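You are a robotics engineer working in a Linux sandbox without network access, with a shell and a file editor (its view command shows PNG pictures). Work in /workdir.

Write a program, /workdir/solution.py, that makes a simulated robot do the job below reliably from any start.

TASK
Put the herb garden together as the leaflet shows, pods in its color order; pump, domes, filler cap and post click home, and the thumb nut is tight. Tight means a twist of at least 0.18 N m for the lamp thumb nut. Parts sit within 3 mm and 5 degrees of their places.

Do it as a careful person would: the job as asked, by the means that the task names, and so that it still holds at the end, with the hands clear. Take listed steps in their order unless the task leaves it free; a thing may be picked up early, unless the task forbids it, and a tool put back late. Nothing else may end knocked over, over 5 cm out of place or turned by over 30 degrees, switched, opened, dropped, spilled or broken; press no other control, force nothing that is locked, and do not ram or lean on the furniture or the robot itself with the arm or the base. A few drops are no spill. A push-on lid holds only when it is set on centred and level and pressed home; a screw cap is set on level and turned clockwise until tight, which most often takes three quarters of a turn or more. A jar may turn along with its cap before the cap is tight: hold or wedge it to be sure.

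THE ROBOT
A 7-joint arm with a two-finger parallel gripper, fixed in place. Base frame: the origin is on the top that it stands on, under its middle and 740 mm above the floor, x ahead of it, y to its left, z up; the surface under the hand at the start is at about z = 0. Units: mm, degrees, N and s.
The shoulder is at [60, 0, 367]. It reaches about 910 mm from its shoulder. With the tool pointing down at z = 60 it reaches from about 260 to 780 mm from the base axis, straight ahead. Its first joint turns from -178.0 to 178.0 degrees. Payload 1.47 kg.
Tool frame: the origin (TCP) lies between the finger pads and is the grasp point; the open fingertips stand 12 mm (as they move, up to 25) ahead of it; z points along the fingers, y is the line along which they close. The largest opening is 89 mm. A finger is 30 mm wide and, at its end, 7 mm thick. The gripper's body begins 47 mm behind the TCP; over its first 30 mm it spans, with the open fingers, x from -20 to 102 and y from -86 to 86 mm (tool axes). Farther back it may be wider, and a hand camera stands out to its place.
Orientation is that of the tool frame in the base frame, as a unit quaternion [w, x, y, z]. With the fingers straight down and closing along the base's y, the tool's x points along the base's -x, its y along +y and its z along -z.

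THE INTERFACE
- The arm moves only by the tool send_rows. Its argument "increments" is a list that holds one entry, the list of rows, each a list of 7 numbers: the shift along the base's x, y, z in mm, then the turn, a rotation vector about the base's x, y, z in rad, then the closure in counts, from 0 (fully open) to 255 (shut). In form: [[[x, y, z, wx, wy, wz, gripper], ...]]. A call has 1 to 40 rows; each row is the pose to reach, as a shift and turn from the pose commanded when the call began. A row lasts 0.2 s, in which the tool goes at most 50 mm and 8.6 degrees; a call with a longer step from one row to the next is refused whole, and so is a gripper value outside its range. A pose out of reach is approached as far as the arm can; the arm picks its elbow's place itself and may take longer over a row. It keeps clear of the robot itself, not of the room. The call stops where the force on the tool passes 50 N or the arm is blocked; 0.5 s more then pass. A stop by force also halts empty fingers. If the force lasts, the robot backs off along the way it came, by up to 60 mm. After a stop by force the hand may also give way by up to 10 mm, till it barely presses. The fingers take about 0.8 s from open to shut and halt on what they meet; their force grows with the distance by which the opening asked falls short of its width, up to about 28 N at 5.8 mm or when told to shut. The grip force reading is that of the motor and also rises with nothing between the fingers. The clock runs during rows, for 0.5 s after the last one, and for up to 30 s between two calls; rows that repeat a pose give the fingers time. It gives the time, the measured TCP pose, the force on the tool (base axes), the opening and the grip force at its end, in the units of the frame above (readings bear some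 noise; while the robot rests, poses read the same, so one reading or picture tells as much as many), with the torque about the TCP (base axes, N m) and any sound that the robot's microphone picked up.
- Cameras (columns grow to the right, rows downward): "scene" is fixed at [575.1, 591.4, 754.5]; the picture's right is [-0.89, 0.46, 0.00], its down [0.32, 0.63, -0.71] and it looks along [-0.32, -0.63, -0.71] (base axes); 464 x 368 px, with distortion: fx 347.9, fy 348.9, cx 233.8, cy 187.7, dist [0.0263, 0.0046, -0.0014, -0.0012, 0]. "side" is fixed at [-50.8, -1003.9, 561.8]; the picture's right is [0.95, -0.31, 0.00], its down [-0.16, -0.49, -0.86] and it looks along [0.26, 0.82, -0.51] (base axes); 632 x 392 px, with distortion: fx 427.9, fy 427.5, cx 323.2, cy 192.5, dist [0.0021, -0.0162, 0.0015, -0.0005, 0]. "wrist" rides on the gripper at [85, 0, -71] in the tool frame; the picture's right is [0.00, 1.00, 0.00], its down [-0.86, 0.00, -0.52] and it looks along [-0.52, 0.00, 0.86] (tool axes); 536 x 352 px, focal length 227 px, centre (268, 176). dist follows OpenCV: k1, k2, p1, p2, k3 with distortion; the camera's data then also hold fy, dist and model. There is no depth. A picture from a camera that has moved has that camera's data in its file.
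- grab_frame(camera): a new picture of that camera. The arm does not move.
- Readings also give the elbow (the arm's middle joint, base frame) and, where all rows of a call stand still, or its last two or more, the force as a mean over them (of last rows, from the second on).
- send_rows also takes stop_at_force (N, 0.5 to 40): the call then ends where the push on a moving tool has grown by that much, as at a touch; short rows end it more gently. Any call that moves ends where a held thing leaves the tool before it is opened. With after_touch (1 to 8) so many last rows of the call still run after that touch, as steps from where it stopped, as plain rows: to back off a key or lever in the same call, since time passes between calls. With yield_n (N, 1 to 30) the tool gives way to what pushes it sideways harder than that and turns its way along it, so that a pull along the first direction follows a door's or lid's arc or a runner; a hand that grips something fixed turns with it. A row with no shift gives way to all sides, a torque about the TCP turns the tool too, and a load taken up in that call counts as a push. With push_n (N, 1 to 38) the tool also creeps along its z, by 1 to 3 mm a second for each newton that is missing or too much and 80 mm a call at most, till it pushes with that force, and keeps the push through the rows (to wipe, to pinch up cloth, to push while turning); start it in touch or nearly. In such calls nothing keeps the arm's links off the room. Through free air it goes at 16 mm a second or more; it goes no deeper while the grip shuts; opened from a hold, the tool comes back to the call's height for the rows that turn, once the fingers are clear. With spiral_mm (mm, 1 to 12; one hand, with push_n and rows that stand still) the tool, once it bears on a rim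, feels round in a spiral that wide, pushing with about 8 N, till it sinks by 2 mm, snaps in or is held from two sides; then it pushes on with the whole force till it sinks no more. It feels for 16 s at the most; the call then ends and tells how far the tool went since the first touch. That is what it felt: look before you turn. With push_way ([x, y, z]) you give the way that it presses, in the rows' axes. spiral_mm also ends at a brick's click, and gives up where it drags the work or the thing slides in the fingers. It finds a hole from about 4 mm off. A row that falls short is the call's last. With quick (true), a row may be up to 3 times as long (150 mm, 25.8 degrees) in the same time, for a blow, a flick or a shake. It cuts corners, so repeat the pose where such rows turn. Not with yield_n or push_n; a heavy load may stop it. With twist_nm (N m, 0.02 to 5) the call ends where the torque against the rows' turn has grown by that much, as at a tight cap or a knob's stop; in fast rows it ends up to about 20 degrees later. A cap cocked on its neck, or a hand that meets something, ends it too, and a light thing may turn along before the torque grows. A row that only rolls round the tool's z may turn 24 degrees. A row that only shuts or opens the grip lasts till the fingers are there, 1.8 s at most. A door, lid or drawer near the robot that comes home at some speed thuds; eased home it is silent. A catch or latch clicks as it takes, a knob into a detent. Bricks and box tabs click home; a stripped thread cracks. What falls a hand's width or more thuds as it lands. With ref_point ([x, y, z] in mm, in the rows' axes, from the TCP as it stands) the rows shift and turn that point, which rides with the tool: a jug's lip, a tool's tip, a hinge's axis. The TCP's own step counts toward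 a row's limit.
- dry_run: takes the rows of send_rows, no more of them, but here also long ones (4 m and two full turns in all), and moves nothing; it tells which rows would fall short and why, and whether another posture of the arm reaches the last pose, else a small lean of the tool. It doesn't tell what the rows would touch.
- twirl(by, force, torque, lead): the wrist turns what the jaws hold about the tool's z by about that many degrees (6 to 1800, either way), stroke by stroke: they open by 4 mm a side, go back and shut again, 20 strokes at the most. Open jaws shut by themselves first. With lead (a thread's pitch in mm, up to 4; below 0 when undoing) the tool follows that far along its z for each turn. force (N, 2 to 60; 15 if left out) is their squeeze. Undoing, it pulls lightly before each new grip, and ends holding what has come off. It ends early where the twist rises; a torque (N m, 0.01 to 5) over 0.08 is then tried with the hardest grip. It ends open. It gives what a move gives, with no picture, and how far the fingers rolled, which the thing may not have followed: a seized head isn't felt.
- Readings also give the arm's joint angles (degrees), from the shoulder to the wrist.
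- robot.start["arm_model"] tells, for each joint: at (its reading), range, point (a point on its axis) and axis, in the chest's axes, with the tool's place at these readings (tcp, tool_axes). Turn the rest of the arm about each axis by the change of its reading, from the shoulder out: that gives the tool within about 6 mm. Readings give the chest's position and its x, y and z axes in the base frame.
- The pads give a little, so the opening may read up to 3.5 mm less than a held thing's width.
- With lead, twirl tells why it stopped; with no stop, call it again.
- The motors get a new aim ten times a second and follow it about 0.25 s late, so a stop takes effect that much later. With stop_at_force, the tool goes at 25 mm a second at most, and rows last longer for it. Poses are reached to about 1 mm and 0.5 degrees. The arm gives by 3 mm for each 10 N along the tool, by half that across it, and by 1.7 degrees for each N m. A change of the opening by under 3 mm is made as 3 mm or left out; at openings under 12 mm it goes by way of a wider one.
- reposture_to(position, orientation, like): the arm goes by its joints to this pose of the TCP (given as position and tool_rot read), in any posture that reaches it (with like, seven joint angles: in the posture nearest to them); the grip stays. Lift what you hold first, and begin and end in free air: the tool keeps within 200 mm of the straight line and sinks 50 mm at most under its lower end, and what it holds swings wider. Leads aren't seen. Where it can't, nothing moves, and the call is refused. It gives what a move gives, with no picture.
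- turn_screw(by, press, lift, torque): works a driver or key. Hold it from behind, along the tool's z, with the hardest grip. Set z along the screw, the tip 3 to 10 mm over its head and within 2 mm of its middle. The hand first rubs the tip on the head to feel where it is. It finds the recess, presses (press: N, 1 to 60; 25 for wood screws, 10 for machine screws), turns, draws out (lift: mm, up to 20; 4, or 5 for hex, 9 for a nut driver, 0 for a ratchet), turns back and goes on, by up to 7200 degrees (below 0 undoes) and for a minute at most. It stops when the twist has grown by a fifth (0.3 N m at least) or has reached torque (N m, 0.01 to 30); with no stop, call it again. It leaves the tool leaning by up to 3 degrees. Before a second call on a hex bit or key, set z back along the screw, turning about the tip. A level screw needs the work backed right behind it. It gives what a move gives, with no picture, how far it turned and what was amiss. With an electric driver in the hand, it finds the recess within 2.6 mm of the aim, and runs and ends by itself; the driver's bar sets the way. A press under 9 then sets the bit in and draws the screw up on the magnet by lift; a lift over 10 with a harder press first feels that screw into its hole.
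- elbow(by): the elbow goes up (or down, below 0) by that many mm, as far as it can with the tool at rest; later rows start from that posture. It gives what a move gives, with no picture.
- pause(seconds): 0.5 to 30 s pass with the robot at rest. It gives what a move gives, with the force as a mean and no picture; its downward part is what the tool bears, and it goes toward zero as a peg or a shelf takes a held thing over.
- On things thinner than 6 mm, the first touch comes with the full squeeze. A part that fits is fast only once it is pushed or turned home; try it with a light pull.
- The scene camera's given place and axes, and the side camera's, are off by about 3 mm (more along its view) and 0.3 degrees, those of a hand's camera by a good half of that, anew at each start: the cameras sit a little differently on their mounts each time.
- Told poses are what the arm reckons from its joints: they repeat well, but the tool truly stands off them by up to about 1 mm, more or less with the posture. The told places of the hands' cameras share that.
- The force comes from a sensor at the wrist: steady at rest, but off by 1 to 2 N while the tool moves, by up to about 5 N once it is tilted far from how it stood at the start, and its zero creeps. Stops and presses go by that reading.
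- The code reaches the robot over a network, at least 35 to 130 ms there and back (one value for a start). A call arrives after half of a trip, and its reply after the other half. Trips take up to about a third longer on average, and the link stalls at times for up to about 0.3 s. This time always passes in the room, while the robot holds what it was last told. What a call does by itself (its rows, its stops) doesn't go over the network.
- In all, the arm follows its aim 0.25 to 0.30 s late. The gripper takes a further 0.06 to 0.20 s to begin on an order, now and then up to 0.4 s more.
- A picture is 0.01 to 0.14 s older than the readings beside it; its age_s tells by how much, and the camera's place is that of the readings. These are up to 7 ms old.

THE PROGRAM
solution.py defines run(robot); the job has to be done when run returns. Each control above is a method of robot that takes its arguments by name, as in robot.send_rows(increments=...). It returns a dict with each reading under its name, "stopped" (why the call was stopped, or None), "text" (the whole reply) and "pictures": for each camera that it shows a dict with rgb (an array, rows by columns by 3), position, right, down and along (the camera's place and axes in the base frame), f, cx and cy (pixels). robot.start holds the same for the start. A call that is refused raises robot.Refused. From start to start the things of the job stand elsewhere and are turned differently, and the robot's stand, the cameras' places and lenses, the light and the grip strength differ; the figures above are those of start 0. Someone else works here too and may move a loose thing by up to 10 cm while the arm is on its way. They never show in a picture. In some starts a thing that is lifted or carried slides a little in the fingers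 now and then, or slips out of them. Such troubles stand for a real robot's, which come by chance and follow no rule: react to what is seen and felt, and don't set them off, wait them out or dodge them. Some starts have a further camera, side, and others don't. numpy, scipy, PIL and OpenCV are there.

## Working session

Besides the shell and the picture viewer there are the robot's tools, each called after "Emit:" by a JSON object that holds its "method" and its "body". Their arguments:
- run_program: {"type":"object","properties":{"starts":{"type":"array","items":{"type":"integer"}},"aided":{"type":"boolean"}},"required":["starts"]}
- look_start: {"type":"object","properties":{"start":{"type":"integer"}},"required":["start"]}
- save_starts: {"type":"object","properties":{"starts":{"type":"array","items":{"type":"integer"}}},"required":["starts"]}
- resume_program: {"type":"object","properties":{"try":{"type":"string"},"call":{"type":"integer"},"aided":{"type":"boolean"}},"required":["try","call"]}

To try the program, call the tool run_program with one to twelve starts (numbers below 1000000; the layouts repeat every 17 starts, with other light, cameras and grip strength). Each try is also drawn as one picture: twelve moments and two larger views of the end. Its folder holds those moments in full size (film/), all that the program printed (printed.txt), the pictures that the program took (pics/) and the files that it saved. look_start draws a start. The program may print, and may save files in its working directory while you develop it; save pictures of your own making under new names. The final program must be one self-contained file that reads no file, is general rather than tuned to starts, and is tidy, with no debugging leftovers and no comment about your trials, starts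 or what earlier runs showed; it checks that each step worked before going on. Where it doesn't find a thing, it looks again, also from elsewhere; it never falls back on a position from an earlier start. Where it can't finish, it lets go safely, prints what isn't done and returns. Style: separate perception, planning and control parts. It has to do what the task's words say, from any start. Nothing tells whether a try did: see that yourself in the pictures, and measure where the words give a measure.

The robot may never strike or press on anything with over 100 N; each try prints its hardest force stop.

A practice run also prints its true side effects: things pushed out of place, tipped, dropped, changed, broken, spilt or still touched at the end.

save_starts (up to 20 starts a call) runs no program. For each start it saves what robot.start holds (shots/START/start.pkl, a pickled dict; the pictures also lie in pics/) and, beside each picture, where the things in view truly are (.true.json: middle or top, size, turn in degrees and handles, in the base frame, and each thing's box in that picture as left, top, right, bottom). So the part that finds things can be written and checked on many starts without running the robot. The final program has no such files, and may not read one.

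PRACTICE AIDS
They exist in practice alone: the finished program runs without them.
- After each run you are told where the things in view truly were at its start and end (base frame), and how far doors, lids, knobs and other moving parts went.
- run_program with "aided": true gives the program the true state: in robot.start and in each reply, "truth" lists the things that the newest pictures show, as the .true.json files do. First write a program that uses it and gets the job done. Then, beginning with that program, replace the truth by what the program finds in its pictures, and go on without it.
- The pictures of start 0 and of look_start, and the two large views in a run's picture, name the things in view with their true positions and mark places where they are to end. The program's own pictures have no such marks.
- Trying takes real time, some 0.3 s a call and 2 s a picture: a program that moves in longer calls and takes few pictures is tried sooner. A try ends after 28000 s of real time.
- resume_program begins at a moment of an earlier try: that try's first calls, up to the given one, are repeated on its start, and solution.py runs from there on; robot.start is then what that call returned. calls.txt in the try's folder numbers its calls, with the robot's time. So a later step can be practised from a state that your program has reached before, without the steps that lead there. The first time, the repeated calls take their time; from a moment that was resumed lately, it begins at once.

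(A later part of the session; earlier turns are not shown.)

```bash
cd /workdir && ls && wc -l src/* && diff -r src backup/src_048 | head -150
```

```text
a.log
b.log
backup
build.py
c1.log
c2.log
cache.py
cs.py
dbg.py
dev.py
drops.pkl
drops.py
e1.py
e2.py
e3.py
e80.py
e81.py
e82.py
e83.py
e84.py
e85.py
ed.py
ends.py
ex.py
ex2.py
ex3.py
lint.py
m1.py
m2.py
m3.py
m4.py
m5.py
m6.py
m7.py
m8.py
meas.py
mock.py
mont.py
o1.log
o1.py
o2.log
old
p1.py
p2.py
p3.py
p4.py
p5.py
pd.py
pf.py
pics
q1.py
q2.pkl
q2.py
q3.py
q4.py
q5.pkl
q5.py
raw.py
runs
s1.py
sc
shots
show.py
sl.py
solution.py
src
st.py
start0
sv.py
t1.py
t10.py
t100.py
t101.py
t102.py
t103.py
t104.py
t105.py
t106.py
t107.py
t108.py
t109.py
t11.py
t110.py
t111.py
t112.py
t113.py
t12.py
t13.py
t14.py
t2.py
t3.py
t34.py
t4.py
t41.py
t48.py
t5.py
t50.py
t51.py
t52.py
t53.py
t54.py
t6.py
t60.py
t61.py
t62.py
t63.py
t64.py
t7.py
t70.py
t71.py
t72.py
t73.py
t74.py
t75.py
t76.py
t77.py
t78.py
t79.py
t8.py
t80.py
t81.py
t82.py
t83.py
t84.py
t85.py
t86.py
t87.py
t88.py
t89.py
t9.py
t90.py
t91.py
t92.py
t93.py
t94.py
t95.py
t96.py
t97.py
t98.py
t99.py
up.py
v
ver.py
x_debug.py
x_deck.py
x_dry.py
x_e.py
x_e1.py
x_fault.py
x_peck.py
x_pinch.py
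x_stand.py
x_survey.py
x_t.py
z1.py
z2.py
    21 src/a_head.py
   241 src/b_geom.py
   239 src/b_kit.py
   467 src/c_perc.py
   338 src/c_scene.py
   209 src/c_seek.py
   123 src/d_kin.py
   444 src/e_plan.py
   164 src/e_step.py
   174 src/f_ctrl.py
   536 src/g_job.py
  2956 total
diff -r src/c_scene.py backup/src_048/c_scene.py
256,257c256,257
<     """Measures the built-in parts as one, then the base that takes the next part at a point. Tells whether the views
<     bear out where they are. More than the expected shift is believed only where it fits much better."""
---
>     """Measures the built-in parts as one, then the base that takes the next part at a point.
>     Tells whether the views bear out where they are."""
259,263c259,260
<     group, shoved = ([Thing(thing.kind, thing.pose) for thing in scene.built] for _ in range(2))
<     fit = align(group, views, others, pose(point), (shift, shift, 0, 0, 0, shift / 3))
<     wide = align(shoved, views, others, pose(point), (12, 12, 0, 0, 0, 4))
<     if wide.count > 60 and wide.support > max(fit.support + 0.08, 0.4):
<         fit, group = wide, shoved
---
>     before = [thing.pose for thing in scene.built]
>     fit = align(scene.built, views, others, pose(point), (shift, shift, 0, 0, 0, shift / 3))
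264a262,263
>         for thing, frame in zip(scene.built, before):
>             thing.pose = frame
266,267d264
<     for thing, seen in zip(scene.built, group):
<         thing.pose = seen.pose
273c270
< def locate_garden(scene, point, views):
---
> def locate_garden(scene, point, views, shift=4.0):
275c272
<     if not measure_garden(scene, scene.built[0], point, views):
---
>     if not measure_garden(scene, scene.built[0], point, views, shift=shift):
diff -r src/e_step.py backup/src_048/e_step.py
53c53
<     nut = Step("thumb nut", NUT, lamp, (0, 0, 24), 11.5, 9.6)
---
>     nut = Step("thumb nut", NUT, lamp, (0, 0, 24), 11.5, 9)
diff -r src/g_job.py backup/src_048/g_job.py
15d14
< PECKED = (GAUGE, POST, LAMP)    # a spiral would swing these in the fingers, or drag the garden along by the post
186c185
<             if scene.built[0].distance(np.array([[*centre[:2], 40]]))[0] < 70:
---
>             if np.linalg.norm(centre - scene.built[0].middle) < 280:
317c316,317
<         """Tries a part at places ever further round the one where it has missed its hole."""
---
>         """Tries a long part, which a spiral would only swing in the fingers, at places ever further round the one
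>         where it has missed its hole."""
330c330
<             if step.kind in PECKED:
---
>             if step.kind in IN_HOLDER:
342,349d341
<     def set_on_stud(self, step, goal):
<         """Sets the nut on the post's stud. Only once it has sunk over the tip will it stay when the jaws open."""
<         if self.lower(step, goal) > step.rim:
<             self.peck(step, goal)
<         if self.arm.above(goal) > step.rim:
<             raise Trouble("the nut does not go onto the stud")
<         self.arm.lean_on(4)
< 
366c358,359
<             self.set_on_stud(step, goal)
---
>             self.lower(step, goal)
>             arm.lean_on(4)
486c479
<             locate_garden(self.scene, middle, self.views_at(middle, 380, 2))
---
>             locate_garden(self.scene, middle, self.views_at(middle, 380, 2), 12)
```

```bash
cd /workdir && cat src/g_job.py
```

```text
# =============================================================================
# 5. The job
# =============================================================================

TOUCH = 5.0                 # N, the push that counts as a touch
FULL_PUSH = 40.0            # N, more than any part needs to click
PUSH_IN_GRIP = {DOME: 8.0, PUMP: 22.0, CAP: 22.0, POST: 22.0}   # N, what the grip passes on without sliding
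DOME_SQUEEZE = 5.0          # by how much the jaws shut on a dome, which must not be squeezed hard
PROUD = 4.0                 # a part that stands higher than this above its seat sits badly
NUT_TWIST, NUT_LEAD = 0.27, 1.25
ASLANT = (10, 0, -10, LOOK_DOWN, 25)    # the tilts, best first, from which it shows how a part lies
INSERTIONS = 2              # how often a part is offered to its seat in one grip
PECKED = (GAUGE, POST, LAMP)    # a spiral would swing these in the fingers, or drag the garden along by the post
PECKS, GOLDEN_ANGLE = 48, 137.5

# Levels above which the hand travels: over anything at all, and over the small loose parts wherever they may be.
OVER_ALL, OVER_PARTS = Thing(TABLE, upright(0, 0, 268)), Thing(TABLE, upright(0, 0, 66))

INNER_RING = survey_ring(390, 450, np.linspace(-115, 85, 9), 90)
OUTER_RINGS = (survey_ring(600, 410, np.linspace(-100, 100, 11), -90),
               survey_ring(330, 420, np.linspace(-100, 100, 8), -90),
               survey_ring(560, 410, np.linspace(-110, 110, 11), 90))


class Job:
    """The arm, what it knows of the table, and what it holds."""

    def __init__(self, robot):
        self.arm, self.scene, self.load, self.steps = Arm(robot), None, None, []
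        self.aim = None         # the tool pose that the hand last made for
        self.lost_at = None     # where to look first for a part that has gone missing

    def attempt(self, name, action, tries):
        """Does an action, and after each trouble anew; tells whether it came through."""
        for _ in range(tries):
            self.aim = None
            try:
                action()
                return True
            except Trouble as trouble:
                print(f"{name}: {trouble}")
                if self.aim is not None and not isinstance(trouble, Dropped):
                    self.scene.shunned.append(self.aim)
        return False

    # ---- Getting about ----

    @property
    def hand(self):
        return Hand(self.load.grip.width, self.load.kind, self.load.in_hand) if self.load else Hand(self.arm.opening)

    def travel(self, goal, level=OVER_PARTS):
        """Goes through free air to a pose; from a posture that has no way there, the arm is eased first."""
        arm, things = self.arm, [*(self.scene.things if self.scene else [Thing(STAND, np.eye(4))]), level]
        stations = route(arm.joints, goal, self.hand, things)
        if stations is None and np.isfinite(strain_at(goal, arm.opening, things)):
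            self.rise_to(HIGH_UP)
            arm.follow(way_to_ease(arm.joints, self.hand, things))
            stations = route(arm.joints, goal, self.hand, things)
        if stations is None:
            raise Trouble("there is no free way")
        for joints in stations:
            arm.swing(joints)

    def approach(self, stop):
        """Travels to where the way in to a stop begins."""
        self.aim = stop.tool
        self.travel(stop.way_in[-1])

    def leave(self, corners, planned_start):
        """Follows a way out that was planned from a pose close to the tool's."""
        error = inverse(planned_start) @ self.arm.tool
        tools = [tool @ error for tool in (planned_start, *corners)]
        if not self.arm.follow([tool for a, b in zip(tools, tools[1:]) for tool in between(a, b, 14, 4)]):
            raise Trouble(f"the way out was blocked ({self.arm.stopped})")

    def get_clear(self):
        """Brings the hand from wherever it is into free air."""
        arm = self.arm
        if self.hand.gaps(arm.tool, [*self.scene.things, OVER_PARTS], 25).min() < (20 if self.load else 6):
            if not self.load:
                arm.set_jaws(min(arm.opening + 8, FULL_OPENING))
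            arm.shift(8 * UP)
            corners = way_out(arm.tool, LIFT, self.hand, self.scene.things) or [raised(arm.tool, LIFT)]
            self.leave(corners, arm.tool)

    def rise_to(self, height):
        """Goes straight up to a height, or as far as the arm can."""
        if self.arm.tool[2, 3] < height:
            self.arm.follow(between(self.arm.tool, raised(self.arm.tool, height - self.arm.tool[2, 3]), 30))

    # ---- Looking ----

    def tour(self, ring):
        """Pictures from those poses of a ring that can be reached over the table, beginning at its nearer end."""
        scene, pictures = self.scene, []
        if scene:
            ring = [tool for tool in ring if scene.on_table(tool[None, :3, 3], 110)[0]]
        blind = not scene or scene.lacking([LEAFLET, TANK, HOLDER])
        self.arm.set_jaws(FULL_OPENING)
        for tool in ring[::-1] if ring and apart(ring[-1], self.arm.tool) < apart(ring[0], self.arm.tool) else ring:
            try:
                self.rise_to(HIGH_UP if blind else 150)
                self.travel(tool, OVER_ALL if blind else OVER_PARTS)
                pictures.append(self.arm.picture())
            except Trouble as trouble:
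                print(f"a view is left out: {trouble}")
        return pictures

    def views_from(self, ring):
        return [View(*picture, self.arm.mount) for picture in self.tour(ring)]

    def views_at(self, point, distance, count, tilts=(LOOK_DOWN, 0, -35), subject=()):
        """Views of a point from up to so many different sides."""
        views, yaws = [], list(range(0, 360, 30))
        self.arm.set_jaws(FULL_OPENING)
        while len(views) < count:
            tool = plan_view(point, distance, [*self.scene.things, OVER_PARTS], yaws, tilts, subject)
            if tool is None:
                break
            yaws = [yaw for yaw in yaws if abs(wrap(yaw - yaw_of(tool) - 180)) > 70]
            try:
                self.travel(tool)
                views.append(self.arm.look())
            except Trouble as trouble:
                print(f"a view is left out: {trouble}")
                self.get_clear()
        return views

    def survey(self):
        """Finds the table, the kit and the leaflet, and reads the pods' order."""
        self.scene, mount = None, self.arm.mount
        pictures = self.tour(INNER_RING)
        if not pictures:
            raise Trouble("the arm cannot look over the table")
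        mount.balance_on_wood([picture for picture, _, _ in pictures])
        views = [View(*picture, mount) for picture in pictures]
        outline = table_outline(views)
        if outline is None:
            raise Trouble("the table cannot be made out")
        scene = self.scene = Scene(outline)
        for ring in OUTER_RINGS:
            views += self.views_from(ring)
            read_table(scene, views, mount)
            if not scene.lacking():
                break
        if scene.lacking([TANK, LEAFLET]):
            raise Trouble("the tank or the leaflet cannot be found")
        leaflet = scene.first(LEAFLET)
        order = read_order(views, leaflet)
        if order is None:
            panel = carry(leaflet.pose, LEAFLET_PODS.mean(axis=0))
            order = read_order(self.views_at(panel, 200, 3, (20, 0, 35, LOOK_DOWN), [leaflet]), leaflet)
        if order is None:
            raise Trouble("the pods' order cannot be read from the leaflet")
        self.steps = leaflet_steps(scene.first(TANK), order)

    def forget(self, part):
        self.scene.loose.remove(part)
        self.lost_at = part.middle

    def pick_out(self, kind, views, centre=(0, 0, 0), radius=1000.0):
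        """Adds a part to the scene if the views seem to show it, and views from close by bear that out."""
        scene = self.scene
        if kind in IN_HOLDER and scene.all_of(HOLDER):
            look_in_holder(scene, views)
        if kind is POST and scene.lacking([POST]):
            find_standing_post(scene, views, centre, radius)
        for guess in Seeker(scene, kind, views).sightings(centre, radius, 5)[:3] if scene.lacking([kind]) else ():
            if guess.score > 0.55 and scene.lacking([kind]):
                scene.loose.append(guess.thing)
                close_by = self.views_at(guess.thing.middle, 150 + kind.radius, 3, ASLANT, [guess.thing])
                scene.loose.remove(guess.thing)
                sightings = Seeker(scene, kind, close_by + views).sightings(guess.thing.middle, kind.radius + 20, 2)
                if sightings and sightings[0].score > 0.8:
                    scene.add(right_way_round(scene, sightings[0].thing, close_by))

    def look_for(self, kind):
        """Looks for a part that the scene lacks: where it was lost, then over the whole table. Gives what is found."""
        scene, centre, views, known = self.scene, self.lost_at, [], list(self.scene.loose)
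        self.lost_at = None
        if centre is not None:
            views = self.views_at(np.r_[centre[:2], 30], 350, 3, (-5, LOOK_DOWN, 10, -35))
            if scene.built[0].distance(np.array([[*centre[:2], 40]]))[0] < 70:
                locate_garden(scene, scene.built[0].middle, views)
            self.pick_out(kind, views, centre, 300)
        for ring in (INNER_RING, *OUTER_RINGS):
            if scene.lacking([kind]):
                views = views[-12:] + self.views_from(ring)
                self.pick_out(kind, views)
        return [part for part in scene.loose if part.kind is kind and part not in known]

    # ---- Taking a part ----

    def measure(self, part):
        """Measures a loose part from where the hand is; gives how far that has moved it."""
        sighting, before = sight_again(self.scene, part, [self.arm.look()]), part.middle
        if not present(sighting, 0.45):
            raise Trouble("the part is not where it was")
        part.pose = sighting.thing.pose
        return np.linalg.norm(part.middle - before)

    def take(self, transfer, by_feel=False):
        """Takes a part as planned and lifts it. If that fails, the part is looked for anew."""
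        arm, part, grip, stop = self.arm, transfer.part, transfer.grip, transfer.pick
        unplace = inverse(part.pose)
        arm.set_jaws(grip.wide)
        self.approach(stop)
        try:
            doubtful = not by_feel and (self.measure(part) > 3 or len(stop.way_in) > 1)
            for corner in stop.way_in[::-1]:
                arm.glide(part.pose @ unplace @ corner, 10)
            if doubtful:
                self.measure(part)
                arm.glide(part.pose @ unplace @ stop.way_in[0], 10)
            if not arm.feel(part.pose @ unplace @ stop.tool, TOUCH):
                raise Trouble("the fingers met something on their way to the part")
            arm.settle(part.pose @ unplace @ stop.tool)
            arm.grasp(grip, grip.width - DOME_SQUEEZE if part.kind is DOME else 0.0)
        finally:
            self.forget(part)
        self.load = Load(Thing(part.kind, part.pose @ stop.spin), grip, arm.look(), self.scene.blinds)
        self.lost_at = None
        self.leave(stop.way_out, stop.tool)

    def fetch(self, step):
        """Gets a part for a step into the hand, in a grip with which it can be fitted."""
        scene, first_choice = self.scene, []
        if self.lost_at is not None or not scene.loose_of(step.kind):
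            first_choice = self.look_for(step.kind)
        for _ in range(4):
            transfer = plan_step(scene, step, first_choice) or plan_step(scene, step, scene.loose_of(step.kind))
            if transfer is None:
                for part in scene.loose_of(step.kind):
                    self.forget(part)
                raise Trouble("no part for it can be found and reached")
            self.take(transfer)
            if transfer.target.is_seat:
                return
            first_choice = [self.set_down(transfer.target)]
            if transfer.grip.least < transfer.grip.width:
                self.forget(first_choice[0])
                first_choice = self.look_for(step.kind)
        raise Trouble("the part cannot be got into the right grip")

    # ---- Setting a part down ----

    def hover(self, target):
        """Carries the part over a target and sees, against two backgrounds, how it sits in the fingers.
        Gives the stop there and the views."""
        arm, stop = self.arm, plan_put(self.scene, self.load.kind, self.load.grip, target)
        if stop is None:
            self.load.attempts = INSERTIONS
            raise Trouble("the part cannot be set down in this grip")
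        self.approach(stop)
        views = [arm.look()]
        self.rise_to(arm.tool[2, 3] + 30)
        views.append(arm.look())
        self.load.follow(views)
        return stop, views

    def let_go(self):
        self.arm.set_jaws(self.load.grip.loose)
        self.load = None

    def set_down(self, target):
        """Sets the part down at a target that is not its seat, and gives it as it stands there."""
        arm, part = self.arm, Thing(self.load.kind, target.pose)
        stop, _ = self.hover(target)
        goal = target.pose @ stop.spin @ inverse(self.load.in_hand)
        arm.glide(raised(goal, target.hover), 14)
        if arm.feel(raised(goal, 20), TOUCH):
            arm.feel(raised(goal, -8), 3, 2)
        if arm.above(goal) > 12 * (1 + self.load.refusals):
            self.load.refusals += 1
            raise Trouble("the part meets something on its way down")
        self.let_go()
        self.scene.loose.append(part)
        self.leave(stop.way_out, stop.tool)
        return part

    def put_aside(self):
        """Sets the part down wherever there is room. How it has come to rest will be looked at anew; only the post,
        which is tall and hard to see, stays in the scene."""
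        target = plan_aside(self.scene, self.load.thing(self.arm.tool), self.load.grip, self.load.origin)
        if target is None:
            self.load.attempts = 0
            raise Trouble("there is no room to set the part down")
        part = self.set_down(target)
        if part.kind is not POST:
            self.forget(part)

    # ---- Fitting a part ----

    def lower(self, step, goal):
        """Lowers the part toward its seat until it touches; gives how far it stands above the seat then."""
        arm = self.arm
        if arm.feel(raised(goal, step.entry + 4), TOUCH):
            arm.settle(raised(goal, step.entry + 4))
            arm.feel(raised(goal, -3), TOUCH, 3)
        return arm.above(goal)

    def lay_in(self, step, goal):
        """Lays the deck in the tank; while its lip meets the rim, it is tried a little to each side."""
        for offset in 1.7 * self.load.attempts * np.array([(0, 0), (-1, 0), (1, 0), (0, -1), (0, 1)]):
            height = self.lower(step, shifted(goal, step.target.pose[:3, :2] @ offset))
            if height < step.rim:
                return
            self.arm.shift(10 * UP)
            if height > step.entry + 3:
                break
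        raise Trouble("the deck does not go into the tank")

    def peck(self, step, goal):
        """Tries a part at places ever further round the one where it has missed its hole."""
        arm, clear = self.arm, max(self.arm.above(goal), step.entry) + 3.5
        for number in range(2, PECKS):
            aim = shifted(goal, np.sqrt(number) * turn("z", GOLDEN_ANGLE * number)[:, 0])
            arm.follow([raised(arm.tool, clear - arm.above(goal)), raised(aim, clear)])
            arm.feel(raised(aim, -3), TOUCH, 2.5)
            if arm.above(goal) < step.rim:
                return

    def push_in(self, step, goal):
        """Brings the part into its hole and down to its seat, as firmly as the grip allows."""
        arm, unladen = self.arm, self.arm.force
        if self.lower(step, goal) > step.rim and not arm.clicked:
            if step.kind in PECKED:
                self.peck(step, goal)
            else:
                arm.feel_round(unladen)
        if 6 < arm.above(goal) < step.rim and not arm.clicked:
            arm.feel(raised(arm.tool, -arm.above(goal)), 2 * TOUCH, 3)
        if arm.above(goal) < step.rim and (step.kind in CLICKING or arm.above(goal) > 1.5):
            arm.bear_down(PUSH_IN_GRIP.get(step.kind, 2 * TOUCH), arm.above(goal) + 1.5, unladen)
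        step.fast = step.kind in CLICKING and arm.clicked
        if arm.above(goal) > min(step.rim + 1, 8) and not step.fast:
            raise Trouble(f"the part stops {arm.above(goal):.0f} mm above its seat")

    def set_on_stud(self, step, goal):
        """Sets the nut on the post's stud. Only once it has sunk over the tip will it stay when the jaws open."""
        if self.lower(step, goal) > step.rim:
            self.peck(step, goal)
        if self.arm.above(goal) > step.rim:
            raise Trouble("the nut does not go onto the stud")
        self.arm.lean_on(4)

    def insert(self, step):
        """Carries the part over its seat, measures both, and lets it go in the seat."""
        arm, scene, load = self.arm, self.scene, self.load
        load.attempts += 1
        stop, views = self.hover(step.target)
        doubt = 0.5 if step.kind is DECK else 2.0       # the deck hides most of the tank
        held = [load.thing(view.tool) for view in views]
        if not measure_garden(scene, step.base.part, step.target.pose[:3, 3], views, held, doubt):
            self.rise_to(arm.tool[2, 3] + 120)
            if not find_again(scene, scene.built, [arm.look()], [load.thing(arm.tool)]):
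                load.attempts = INSERTIONS
            raise Trouble("the garden is not where it was")
        goal = step.target.pose @ stop.spin @ inverse(load.in_hand)
        arm.glide(raised(goal, step.hover), 10)
        arm.sounds.clear()
        if step.kind is NUT:
            self.set_on_stud(step, goal)
            self.load = None
            self.build_in(step)
            self.turn_nut(step)
        else:
            (self.lay_in if step.kind is DECK else self.push_in)(step, goal)
            self.let_go()
            self.build_in(step)
        self.leave(stop.way_out, stop.tool)

    def build_in(self, step):
        step.part = Thing(step.kind, step.target.pose)
        self.scene.built.append(step.part)

    def unseat(self, step):
        """Notes that a step's part is not in its seat after all."""
        self.scene.built.remove(step.part)
        self.lost_at, step.part, step.proud, step.fast = step.part.middle, None, None, False

    def check(self, step):
        """Makes sure by pictures, from other sides too if need be, that the part is in its seat."""
        if not (seated(self.scene, step.part, [self.arm.look()])
                or seated(self.scene, step.part, self.views_at(step.part.middle, 240, 2))):
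            step.proud = PROUD / 2
            raise Trouble("the part is not seen in its seat")

    def measure_tank(self):
        """Measures the tank, which the pump's push may have shoved, before the deck comes to hide it."""
        self.rise_to(170)
        locate_garden(self.scene, self.scene.built[0].middle, [self.arm.look()])

    def retrieve(self, step):
        """Takes a part that sits badly off its seat again."""
        part = Thing(step.kind, raised(step.target.pose, step.proud))
        self.unseat(step)
        transfer = to_seat(self.scene, part, step, np.inf)
        if transfer:
            self.scene.loose.append(part)
            self.take(transfer, by_feel=True)
            self.load.attempts = INSERTIONS

    # ---- Making a part fast ----

    def touch_top(self, step, force=0.0):
        """Sets the fingertips on a part in its seat and, unless it sits badly, presses with a force.
        Gives how far the part stands above its seat at the end."""
        arm, stop = self.arm, plan_touch(self.scene, step)
        if stop is None:
            raise Trouble("the part's top cannot be reached")
        self.approach(stop)
        arm.set_jaws(CROWNS[step.kind][0])
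        arm.glide(raised(stop.tool, 22), 10)
        unladen = arm.force
        arm.sounds.clear()
        missing = arm.feel(raised(stop.tool, -5), TOUCH, 3)
        if force and not missing and arm.above(stop.tool) < PROUD:
            arm.bear_down(force, PROUD + 2, unladen)
        height = arm.above(stop.tool)
        step.fast = step.fast or (step.kind in CLICKING and arm.clicked)
        if missing:
            self.unseat(step)
        self.leave(stop.way_in, stop.tool)
        if missing:
            raise Trouble("the part is not in its seat")
        return height

    def press(self, step):
        """Presses a part home: it has to click, or else bear the full push right down in its seat."""
        height = self.touch_top(step, FULL_PUSH)
        if not step.fast and height > 0:
            step.proud = height
            raise Trouble(f"the part does not click and stands {height:.1f} mm above its seat")

    def turn_nut(self, step):
        """Turns the nut between the jaws until it is tight or the arm has wound itself up, and lets it go."""
        arm, posture = self.arm, self.arm.joints
        for _ in range(4):
            step.fast = arm.twirl(720, NUT_TWIST, NUT_LEAD)
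            if arm.stopped or arm.opening < 25 or np.abs(arm.joints - posture)[:6].max() > 30:
                break
        arm.set_jaws(50)

    def tighten(self, step):
        """Goes on with the nut until it is tight and all the way down; one that has jammed higher up comes off."""
        arm, grip = self.arm, min(grips_of(NUT, (0,)), key=lambda grip: grip.drawback)
        for _ in range(4):
            height = self.touch_top(step)
            if step.fast and height < 2.5:
                return
            stop = plan_pick(self.scene.without(step.part), Thing(NUT, raised(step.target.pose, max(height, 0))), grip)
            if stop is None:
                break
            arm.set_jaws(grip.wide)
            self.approach(stop)
            if not arm.feel(stop.tool, TOUCH):
                break
            if step.fast:
                arm.twirl(-1080, 2 * NUT_TWIST, -NUT_LEAD)
                arm.set_jaws(grip.wide)
                step.proud = step.entry
                raise Trouble("the nut has jammed on its way down")
            self.turn_nut(step)
            self.leave(stop.way_in, stop.tool)
        raise Trouble("the nut is not tight yet")

    # ---- A step as a whole ----

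    def advance(self, step):
        """Does what is left of a step, from whatever state a trouble has left."""
        if self.load and self.arm.held_width is None:
            fallen, self.load = self.load.thing(self.arm.tool), None
            self.lost_at = fallen.middle
            if apart(fallen.pose, step.target.pose) < 20:
                self.build_in(step)
        self.get_clear()
        if step.proud is not None:
            self.retrieve(step)
        if self.load and self.load.attempts >= INSERTIONS:
            self.put_aside()
            middle = self.scene.built[0].middle
            locate_garden(self.scene, middle, self.views_at(middle, 380, 2))
        if step.part is None:
            if not self.load:
                self.fetch(step)
            self.insert(step)
        if step.kind is NUT:
            self.tighten(step)
        elif not step.fast:
            self.check(step)
            if step.kind in CLICKING:
                self.press(step)
        if step.kind is PUMP:
            self.measure_tank()
        step.done = True

    def stand_down(self):
        """Sets down what the hand holds and brings the hand clear."""
        if self.arm.held_width is None:
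            self.load = None
        self.get_clear()
        if self.load:
            self.put_aside()

    def give_up_load(self):
        """Lowers what the hand still holds onto whatever is under it, and lets it go there."""
        if self.load and self.arm.held_width is not None:
            self.arm.feel(raised(self.arm.tool, -self.arm.tool[2, 3]), TOUCH)
            self.let_go()
            self.rise_to(HIGH_UP)

    def withdraw(self):
        """Takes the hand well away from the work."""
        corners = way_out(self.arm.tool, LIFT, self.hand, self.scene.things)
        if corners:
            self.leave(corners, self.arm.tool)


def run(robot):
    """Surveys the table and takes the leaflet's steps in their order, up to one that cannot be done."""
    job = Job(robot)
    if not job.attempt("survey", job.survey, 3):
        print("Not done: nothing is put together.")
        return
    for step in job.steps:
        if not job.attempt(step.name, functools.partial(job.advance, step), 12):
            if not job.attempt("standing down", job.stand_down, 3):
                job.attempt("letting go", job.give_up_load, 2)
            break
    job.attempt("withdrawing", job.withdraw, 1)
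    undone = ", ".join(step.name for step in job.steps if not step.done)
    print(f"Not done: {undone}." if undone else "The herb garden is put together.")
```

```bash
cd /workdir && grep -n "frame(259" -r src; grep -n "def lamp_shape" -A22 src/b_kit.py; grep -n -i "nut" mock.py; sed -n 30,70p src/e_step.py
```

```text
src/b_kit.py:98:    shape.frame(259, 47, 15.5, y=-59, counts=(16, 6)).frame(259, 47, 0.5, y=-59, counts=(16, 6))
96:def lamp_shape():
97-    shape = Shape().painted("white").box(260, 48, 0, 16, y=-59).box(24, 20, 0, 16, y=-25.5).box(32, 32, 0, 24)
98-    shape.frame(259, 47, 15.5, y=-59, counts=(16, 6)).frame(259, 47, 0.5, y=-59, counts=(16, 6))
99-    return shape.bore(7, 24).frame(32, 32, 24).frame(15, 15, 24, counts=(4, 4)).frame(32, 32, 0).corners(32, 32, 0, 24)
100-
101-
102-def pump_shape():
103-    shape = Shape().painted("dark").box(52, 36, 1.2, 29).box(49, 33, 0, 30)
104-    shape.frame(51.2, 35.4, 29.4, counts=(10, 8)).frame(51.2, 35.4, 0.8, counts=(10, 8)).corners(51, 35, 0, 29)
105-    return shape.painted("teal").cone(4.3, 30, 4.3, 40, limb=2).ring(4.2, 40, count=12)
106-
107-
108-def basket_shape():
109-    shape = Shape().painted("black").cone(14, 0, 18, 42, limb=8).cone(24.5, 42, 24.5, 45).cone(20, 45, 20, 57, limb=3)
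110-    return shape.ring(14, 0).ring(24.5, 42, count=40).ring(24.5, 45, count=40).ring(19.4, 57.3).ring(16.8, 57.5)
111-
112-
113-def pod_shape(colour):
114-    shape = Shape().painted("brown").cone(11, 0, 14, 50, limb=10).ring(10.8, 0)
115-    return shape.painted(colour).cone(15, 50, 15, 64, limb=4).ring(15, 50).ring(15, 64)
116-
117-
118-def dome_shape():
26:            low=p.pose[2,3]-t[2,3]-(10 if p.kind is NUT else 1.4*(p.kind in CLICKING)) if apart(p.pose,t)<5 else carry(p.pose,p.kind.skin)[:,2].min()
58:        p=s.held[0] if s.held else next(p for p in s.parts if p.kind is NUT); s.held=None; s.w=44; s.c=counts_for(44); s.turns=max(0,s.turns+by)
    def bases(self):
        return [self.base, *self.base.bases] if self.base else []

    @property
    def target(self):
        touching = [step.part for step in self.bases] if self.base.base else []
        return Target(self.base.part.pose @ pose(self.place), touching, self.hover, is_seat=True)


def leaflet_steps(tank, order):
    """The fittings in the leaflet's order, for the pods' colours from left to right."""
    start = Step("tank", TANK)
    start.part = tank
    pump = Step("pump", PUMP, start, (0, -5, 11), 7, 3.5, hover=95)
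    deck = Step("deck", DECK, start, (0, 0, 79.5), 9, 1.5)
    baskets = [Step(f"basket {n + 1}", BASKET, deck, (x, POD_ROW, -29), 42, 33) for n, x in enumerate(POD_PLACES)]
    pods = [Step(f"{colour} pod", PODS[colour], basket, (0, 0, 3.5), 53.5, 44)
            for colour, basket in zip(order, baskets)]
    domes = [Step(f"dome {n + 1}", DOME, basket, (0, 0, 44.5), 23, 4.5) for n, basket in enumerate(baskets)]
    gauge = Step("gauge", GAUGE, deck, (-108, FRONT_ROW, -47.5), 60.5, 45)
    cap = Step("filler cap", CAP, deck, (108, FRONT_ROW, 4.1), 9, 4, hover=45)
    post = Step("post", POST, start, (0, SOCKET, 51.3), 34.7, 25)
    lamp = Step("lamp", LAMP, post, (0, 0, 168), 35, 15)
    nut = Step("thumb nut", NUT, lamp, (0, 0, 24), 11.5, 9.6)
    return [pump, deck, *baskets, *pods, *domes, gauge, cap, post, lamp, nut]


def footprint(kind, frame, step):
    """Mask of the cells of a grid, centred on the origin, that a kind covers at a pose."""
    reach = int(kind.radius / step) + 2
    cells = np.round(carry(frame, kind.skin)[:, :2] / step + reach).astype(np.int32)
    return cv2.fillConvexPoly(np.zeros((2 * reach + 1, 2 * reach + 1), np.uint8), cv2.convexHull(cells), 1)


def free_spots(scene, part, rest, count=4):
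    """Targets on the table, in easy reach and with room round them, at which a part can be set down at a rest."""
    kind, stands, step = part.kind, rest[2, 2] > 0.9, 15.0
    if kind is GAUGE and stands:
        return []       # it cannot stand on its tip
    line = np.arange(-780, 781, step)
    places = np.stack(np.meshgrid(SHOULDER[0] + line, line, [0.0]), axis=-1).reshape(-1, 3)
```

```bash
cd /workdir && cat src/f_ctrl.py; cat x_debug.py; cat x_fault.py; cat x_peck.py
```

```text
# =============================================================================
# 4. Control
# =============================================================================

class Trouble(Exception):
    """A step went otherwise than planned; the job looks again and tries anew."""


class Dropped(Trouble):
    """The part has left the fingers."""


def counts_for(opening):
    """The gripper's closure for an opening."""
    return float(np.interp(opening, (0, 19.6, 36.4, 88.8), (255, 200, 150, 0)))


def stiffness_at(tool):
    """About how hard (N for each mm) the arm presses down; it is much stiffer near its base."""
    return float(np.clip(3.3 * (420 / np.linalg.norm(tool[:2, 3] - SHOULDER[:2])) ** 2, 2.5, 25))


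class Arm:
    """The robot's calls, with the readings of the last one."""

    def __init__(self, robot):
        self.robot, self.mount = robot, Mount()
        self.closure = 0.0
        self.held_width = None      # the opening at which a part is held
        self.sounds = []
        self._read(robot.start)

    def _read(self, reply):
        w, x, y, z = reply["tool_rot"]
        self.tool = pose(reply["position"], Rotation.from_quat([x, y, z, w]).as_matrix())
        self.joints = np.array(reply["joint angles"])
        self.opening = reply["gripper_width"]
        self.force, self.stopped = np.array(reply["force"]), reply.get("stopped")
        if reply.get("heard"):
            self.sounds.append(str(reply["heard"]))
        if self.held_width is not None and self.opening < self.held_width - 2:
            self.held_width = None
            raise Dropped("the part has left the fingers")

    def _call(self, name, **arguments):
        try:
            reply = getattr(self.robot, name)(**arguments)
        except self.robot.Refused as refusal:
            raise Trouble(f"the robot refused a move ({refusal})") from None
        self._read(reply)

    @property
    def clicked(self):
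        return any("snap" in sound or "click" in sound for sound in self.sounds)

    def above(self, tool):
        return self.tool[2, 3] - tool[2, 3]

    def picture(self):
        return self.robot.grab_frame(camera="wrist")["pictures"]["wrist"], self.tool, self.opening

    def look(self):
        return View(*self.picture(), self.mount)

    def _rows(self, tools, **options):
        back = self.tool[:3, :3].T
        rows = [[*(tool[:3, 3] - self.tool[:3, 3]), *rotvec(tool[:3, :3] @ back), self.closure] for tool in tools]
        self._call("send_rows", increments=[np.array(rows).tolist()], **options)

    def follow(self, tools, **options):
        """Runs through poses, in as many calls as it takes; tells whether the last one was reached."""
        tools, misses = list(tools), 0
        while tools:
            tools[:1] = between(self.tool, tools[0], 48, 8.4)
            turns = np.array([np.linalg.norm(rotvec(tool[:3, :3] @ self.tool[:3, :3].T)) for tool in tools[:40]])
            count = int(np.argmax(np.r_[turns > 2.6, True]))
            self._rows(tools[:count], **options)
            missed = not close(self.tool, tools[count - 1], 6)
            misses += missed
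            if self.stopped or misses > 1 or not close(self.tool, tools[count - 1], 20):
                return False
            del tools[:count - missed]
        return True

    def glide(self, goal, step=20.0):
        """Goes straight to a pose, a step in each row."""
        if not self.follow(between(self.tool, goal, step)):
            raise Trouble(f"a straight move fell short ({self.stopped})")

    def settle(self, goal):
        """Takes out what is left between the tool and a pose nearby."""
        for _ in range(2):
            if not close(self.tool, goal, 0.35):
                self.glide(goal, 10)

    def feel(self, goal, force, step=4.0):
        """Goes straight to a pose, but stops at a touch; tells whether it got there. A stop counts as a touch
        once it has come twice at one place."""
        step = min(step, max(16 / stiffness_at(goal), 1.0))
        for _ in range(4):
            before = self.tool
            if self.follow(between(self.tool, goal, step), stop_at_force=force):
                return True
            if close(self.tool, goal, 1) or close(self.tool, before, 1.5) or "blocked" in str(self.stopped):
                break
            step = min(step, 2.0) if close(self.tool, goal, 30) else step
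        return close(self.tool, goal, 1)

    def shift(self, by, step=8.0):
        """Moves by an offset, whatever the tool is bearing on."""
        self._rows(between(self.tool, shifted(self.tool, by), step))

    def lean_on(self, force, **options):
        """Keeps a light push straight down for a moment."""
        self._rows([self.tool] * 8, push_n=force, push_way=[0, 0, -1], **options)

    def feel_round(self, unladen):
        """Feels round in a spiral for the hole that the held part has just missed."""
        self.lean_on(9, spiral_mm=5)
        bearing = self.force[2] - unladen[2]
        if bearing > 3:
            self.shift((bearing - 1.5) / stiffness_at(self.tool) * UP)

    def bear_down(self, force, depth, unladen):
        """Presses straight down in small steps, giving way sideways, until it has reached a force or a depth or
        something clicks; then it takes the push off again."""
        start, asked = self.tool[:3, 3], np.zeros(3)
        for _ in range(24):
            push, moved = self.force - unladen, self.tool[:3, 3] - start
            if self.clicked or push[2] > force - 1.5 or moved[2] < -depth:
                break
            step = np.r_[0.1 * push[:2] - 0.5 * moved[:2], -min(7, force - push[2]) / stiffness_at(self.tool)]
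            self.shift(step)
            asked += step
            if self.stopped:
                return
        if asked.any():
            self.shift(self.tool[:3, 3] - start - asked)

    def swing(self, joints):
        """Goes straight by the joints to a posture; where that is refused, rows trace the tool's way."""
        goal = forward(joints)[3]
        x, y, z, w = Rotation.from_matrix(goal[:3, :3]).as_quat().tolist()
        try:
            self._read(self.robot.reposture_to(position=goal[:3, 3].tolist(), orientation=[w, x, y, z],
                                               like=joints.tolist()))
        except self.robot.Refused:
            tools = [self.tool, *(forward(angles)[3] for angles in joint_line(self.joints, joints))]
            self.follow([tool for a, b in zip(tools, tools[1:]) for tool in between(a, b, 40, 8)])
        if self.stopped or not close(self.tool, goal, 8):
            raise Trouble(f"the arm fell short of its way ({self.stopped})")

    def set_jaws(self, opening):
        self.held_width = None
        closure = 0.0 if opening >= FULL_OPENING else counts_for(opening)
        if closure != self.closure:
            self.closure = closure
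            self._rows([self.tool])

    def grasp(self, grip, opening):
        """Shuts the jaws toward an opening, and makes sure that they have met what the grip is meant for."""
        self.set_jaws(opening)
        if not grip.least - 4.5 < self.opening < grip.width + 3.5:
            raise Trouble(f"the jaws shut to {self.opening:.0f} mm instead of {grip.width:.0f} mm")
        self.held_width = self.opening

    def twirl(self, degrees, torque, lead):
        """Turns what is between the jaws along its thread; tells whether the twist has risen to the torque."""
        self.held_width = None
        self._call("twirl", by=degrees, torque=torque, lead=lead)
        self.closure = counts_for(self.opening)
        return "twist" in str(self.stopped)
import pickle,time as _t
_log=open('log.txt','w',buffering=1); _T0=_t.time(); _N=[0,0.0]
def note(*a):
    with np.printoptions(precision=1,suppress=True,linewidth=200): _print('[%4.0f %4.0f]'%(_N[1],_t.time()-_T0),*a,file=_log)
_print=print
def print(*a,**k):
    _print(*a,**k)
    if 'file' not in k: note('PRINT',*a)
def _wrap(owner,name,after=None,before=None):
    f=getattr(owner,name) if owner else globals()[name]
    def g(*a,**k):
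        b=before(*a,**k) if before else None
        r=f(*a,**k)
        try:
            if after: after(r,b,*a,**k)
        except Exception as e: note('LOGERR',name,repr(e))
        return r
    setattr(owner,name,g) if owner else globals().__setitem__(name,g)
_TRUTH=[None]; _LAST=[None]; _FS=[]
def _rd(self,reply):
    _N[1]=reply['time']; _LAST[0]=reply; _FS.append(np.round(reply['force']).astype(int).tolist())
    if reply.get('heard') or (reply.get('stopped') and 'as was asked' not in reply['stopped']): note('   reply',reply.get('heard'),reply.get('stopped'),'w',reply['gripper_width'],np.round(reply['joint angles']) if 'blocked' in str(reply.get('stopped')) else '')
_wrap(Arm,'_read',before=_rd)
_TR=[]
def _pic(r,b,self): _N[0]+=1; _TR.append(('pic',_N[0],self.tool,self.opening,[(t.kind.name,t.pose) for t in (_J[0].scene.things if _J[0].scene else [])],_J[0].load and (_J[0].load.kind.name,_J[0].load.in_hand),self.mount.error,self.mount.balance,_TRUTH[0])); pickle.dump(_TR,open('trace.pkl','wb'))
def _picture(self):
    r=self.robot.grab_frame(camera='wrist'); _TRUTH[0]=r.get('truth'); return r['pictures']['wrist'],self.tool,self.opening
Arm.picture=_picture
_wrap(Arm,'picture',_pic)
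_J=[None]
_wrap(Job,'__init__',lambda r,b,self,robot:_J.__setitem__(0,self))
def _st(self): return 'z%.1f F%s w%.1f %s'%(self.tool[2,3],np.round(self.force),self.opening,(self.stopped or '')[16:34])
_wrap(Arm,'feel',lambda r,b,self,goal,*a,**k:note('  feel',r,'off',np.round(self.tool[:3,3]-goal[:3,3],1),_st(self)))
_wrap(Arm,'lean_on',lambda r,b,self,f,*a,**k:note('  push',f,k,'moved',np.round(self.tool[:3,3]-b,1),_st(self)),lambda self,*a,**k:self.tool[:3,3].copy())
_wrap(Arm,'grasp',lambda r,b,self,*a:note('  grasp',_st(self)))
_wrap(Arm,'twirl',lambda r,b,self,*a:note('  twirl',_st(self),np.round(self.joints),_LAST[0].get('fingers rolled'),_LAST[0].get('torque')))
_wrap(Arm,'swing',lambda r,b,self,j:np.abs(self.joints-j).max()>6 and note('  swing off',np.round(self.joints-j)))
def _sa(r,b,scene,thing,views,*a): note('  sight pic',_N[0],thing.kind.name,'m%.2f s%.2f n%d'%(r.match,r.fit.support,r.fit.count),'d',np.round(r.thing.middle-thing.middle,1)[:2],'%.1f'%wrap(yaw_of(r.thing.pose)-yaw_of(thing.pose)))
_wrap(None,'sight_again',_sa)
_AL=[None]
_wrap(None,'align',lambda r,b,things,*a:len(_AL)<2 and _AL.append(r))
def _mb(sc,base,*a,**k): del _AL[1:]; return (sc.built[0].pose,base.pose)
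_wrap(None,'measure_garden',lambda r,b,sc,base,p,*a,**k:note('  garden pic',_N[0],r,'s%.2f n%d'%(_AL[1].support,_AL[1].count),'tank',np.round(carry(sc.built[0].pose@inverse(b[0]),p)-p,1)[:2],'%.1f'%wrap(yaw_of(sc.built[0].pose)-yaw_of(b[0])),'base',np.round(carry(base.pose@inverse(b[1]),p)-p,1)[:2]),_mb)
def _fo(r,b,self,views):
    v=views[0]; d=v.tool@self.in_hand; e=v.tool@self.gripped
    note('  slide',np.round(d[:3,3]-e[:3,3],1),np.round(np.degrees(rotvec(d[:3,:3]@e[:3,:3].T)),1),'s%.2f n%d'%(_AL[-1].support,_AL[-1].count) if _AL[-1] else '')
_wrap(Load,'follow',_fo,lambda *a:_AL.__delitem__(slice(1,None)))
_wrap(None,'plan_step',lambda r,b,sc,step,parts:parts and note('plan',step.name,r and ('%.1f tilt %d at'%(r.strain,round(180-lean_of(r.grip.frame))),np.round(r.part.middle[:2]).tolist(),'' if r.target.is_seat else 'stage lean %d'%lean_of(r.target.pose),'lean %d'%lean_of(r.part.pose))))
def _sv(r,b,self):
    sc=self.scene; note('survey',_N[0],'pics lack',[k.name for k in sc.lacking()],[s.name for s in self.steps[6:10]],'mount',np.round(self.arm.mount.error,2).tolist())
    pickle.dump((sc.outline,[(t.kind.name,t.pose) for t in sc.things if t.kind in KIT]),open('scene.pkl','wb'))
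_wrap(Job,'survey',_sv)
_wrap(Job,'press',before=lambda self,step:note(' press',step.name))
_wrap(Job,'look_for',lambda r,b,self,k:note(' looked; lack',[k.name for k in self.scene.lacking()]),lambda self,k:note(' look_for',k.name,self.lost_at))
_wrap(Arm,'bear_down',lambda r,b,self,f,*a:note('  bear',f,'k%.1f'%stiffness_at(self.tool),'moved',np.round(self.tool[:3,3]-b,1),str(_FS).replace(' ','')),lambda self,*a:(_FS.clear(),self.tool[:3,3].copy())[1])
_wrap(None,'find_again',lambda r,b,sc,g,*a:note('  find_again',g[0].kind.name,r,np.round(g[0].middle-b,1)),lambda sc,g,*a:g[0].middle)
def _ga(r,b,self,c,rad,n):
    for s in r[:3]: note('   cand pic',_N[0],len(self.clues),'views',s.thing.kind.name,'m%.2f s%.2f'%(s.match,s.fit.support),np.round(s.thing.middle),'lean %d'%lean_of(s.thing.pose))
    _SK.append((_N[0],len(self.clues),self.kind.name,c,rad,[(s.match,s.fit.support,s.thing.pose) for s in r])); pickle.dump(_SK,open('seek.pkl','wb'))
_SK=[]
_wrap(Seeker,'sightings',_ga)
_wrap(Job,'touch_top',lambda r,b,self,step,*a:note('  top %.1f'%r,step.fast))
class _Robot:
    def __init__(s,r): s.r=r
    def __getattr__(s,n):
        f=getattr(s.r,n)
        if n!='reposture_to': return f
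        def g(**k):
            try: return f(**k)
            except s.r.Refused as e: note('   refused',str(e)[:160],np.round(_J[0].arm.joints),np.round(k['like'])); raise
        return g
_run=run
def run(robot):
    import traceback
    try: _run(_Robot(robot))
    except Exception: note('CRASH',traceback.format_exc()); _print('CRASH')
# practice only: lets parts fall in mid-carry
_RNG=[None]; _DROP=set()
_app=Job.approach
def _approach(self,stop):
    arm=self.arm
    if self.load and _DROP:
        _DROP.clear(); u=_RNG[0].random()
        st=route(arm.joints,stop.way_in[-1],self.hand,[*self.scene.things,OVER_PARTS])
        if st:
            tools=[forward(q)[3] for a,b in zip([arm.joints,*st],st) for q in joint_line(a,b)]
            n=int(u*len(tools))+1; passed=np.cumsum([len(joint_line(a,b)) for a,b in zip([arm.joints,*st],st)])
            k=int((passed<max(n-8,0)).sum())
            for q in st[:k]: arm.swing(q)
            rest=[arm.tool]+tools[(passed[k-1] if k else 0):n]
            rest=[t for a,b in zip(rest,rest[1:]) for t in between(a,b,45,8)] or [arm.tool]
            if len(rest)>6: arm.follow(rest[:-6]); rest=rest[-6:]
            w,c=arm.held_width,arm.closure; arm.held_width=None; back=arm.tool[:3,:3].T; rest[:1]=between(arm.tool,rest[0],48,8.4)
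            rows=[[*(t[:3,3]-arm.tool[:3,3]),*rotvec(t[:3,:3]@back),counts_for(w+12) if i>=len(rest)-3 else c] for i,t in enumerate(rest)]
            arm._call('send_rows',increments=[np.array(rows).tolist()]); note('FAULT',self.load.kind.name,np.round(arm.tool[:3,3]),'u%.1f'%u)
            arm.closure=counts_for(w+12); arm._rows([arm.tool]); raise Dropped('the part has left the fingers')
    return _app(self,stop)
Job.approach=_approach
def _tp(r,b,self):
    k=_CUR[0]; key={'green pod':'basil','purple pod':'chive','yellow pod':'dill','red pod':'thyme'}.get(k.name,k.name.split()[-1]) if k else '?'
    for t in _TRUTH[0] or ():
        if key in t['name'] and (t.get('tilt',0)>4): note('    truth pic',_N[0],t['name'],t['centre'],'tilt',t.get('tilt'),'yaw',t['yaw'])
_CUR=[None]; _wrap(Arm,'picture',_tp)
_STEP=[None]
_PLANS=[('pump','deck','basket 1','green pod','dome 1'),('pump','deck','gauge','filler cap'),('post','lamp','thumb nut')]
def _run(robot):
    job=Job(robot); seed=int(np.sum(robot.start.get('pictures',{'wrist':{'rgb':1}})['wrist']['rgb'])); _RNG[0]=np.random.default_rng(seed)
    job.attempt('survey',job.survey,3); res=[]; plan=_PLANS[_WHICH[seed%len(_WHICH)]]
    for step in job.steps:
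        if step.name not in plan or any(b.part is None for b in step.bases): continue
        if step.kind not in _NODROP and not (plan is _PLANS[1] and step.kind is DECK): _DROP.add(1)
        _CUR[0]=step.kind; _STEP[0]=step; t0=_N[1]
        ok=job.attempt(step.name,functools.partial(job.advance,step),6); note('RESULT',step.name,ok,round(_N[1]-t0))
        if not ok:
            res.append(step.name); job.attempt('standing down',job.stand_down,3); job.lost_at=None
            if step.part: job.unseat(step); job.lost_at=None
    _print('failed:',res)
_NODROP=(); _WHICH=(0,1,2)
def print(*a,**k): note('PRINT',*a)
def _run(robot):
    job=Job(robot); job.attempt('survey',job.survey,2); step=job.steps[-3]; arm=job.arm; scene=job.scene
    job.fetch(step); load=job.load
    stop,views=job.hover(step.target)
    measure_garden(scene,step.base.part,step.target.pose[:3,3],views,[load.thing(v.tool) for v in views],2.0)
    goal=step.target.pose@stop.spin@inverse(load.in_hand); T=step.target.pose
    tr=[t for t in _TRUTH[0] if 'tank' in t['name']][0]; tank=Thing(TANK,upright(*tr['centre'][:2],0,tr['yaw'])@pose((0,-16,0)))
    note('true socket in est frame',carry(inverse(T)@tank.pose,(0,SOCKET,51.3)),'yaw',wrap(yaw_of(tank.pose)-yaw_of(T)),'tool x in frame',T[:3,:3].T@goal[:3,0])
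    note('gripped foot',carry(inverse(T)@goal@load.gripped,(0,0,0)))
    arm.glide(raised(goal,step.hover),10); arm.glide(raised(goal,step.entry+8),5); arm.settle(raised(goal,step.entry+8)); arm.look()
    rows=[]
    for j,y in enumerate(np.arange(-3,4)*1.3):
        line=[]
        for x in (np.arange(-3,4)*1.3)[::1 if j%2==0 else -1]:
            g=shifted(goal,T[:3,:2]@(x,y)); arm._rows([raised(g,step.entry+7)]*2); f0=arm.force
            a=carry(inverse(T)@arm.tool@load.in_hand,(0,0,0))
            arm._rows(between(arm.tool,raised(g,step.entry-6),2.5),stop_at_force=4)
            b=carry(inverse(T)@arm.tool@load.in_hand,(0,0,0)); rows.append((x,y,a,b,T[:3,:3].T@(arm.force-f0)))
            line.append((x,b[2]))
            arm._rows([raised(arm.tool,step.entry+7-arm.above(goal))])
        note('y %.1f'%y,np.array([h for _,h in sorted(line)]))
    pickle.dump(rows,open('peck.pkl','wb'))
    arm.glide(raised(goal,step.entry+8),5); arm.look(); arm.glide(raised(goal,step.hover),5); vs=[arm.look()]; job.rise_to(arm.tool[2,3]+30); vs.append(arm.look()); load.follow(vs)
```

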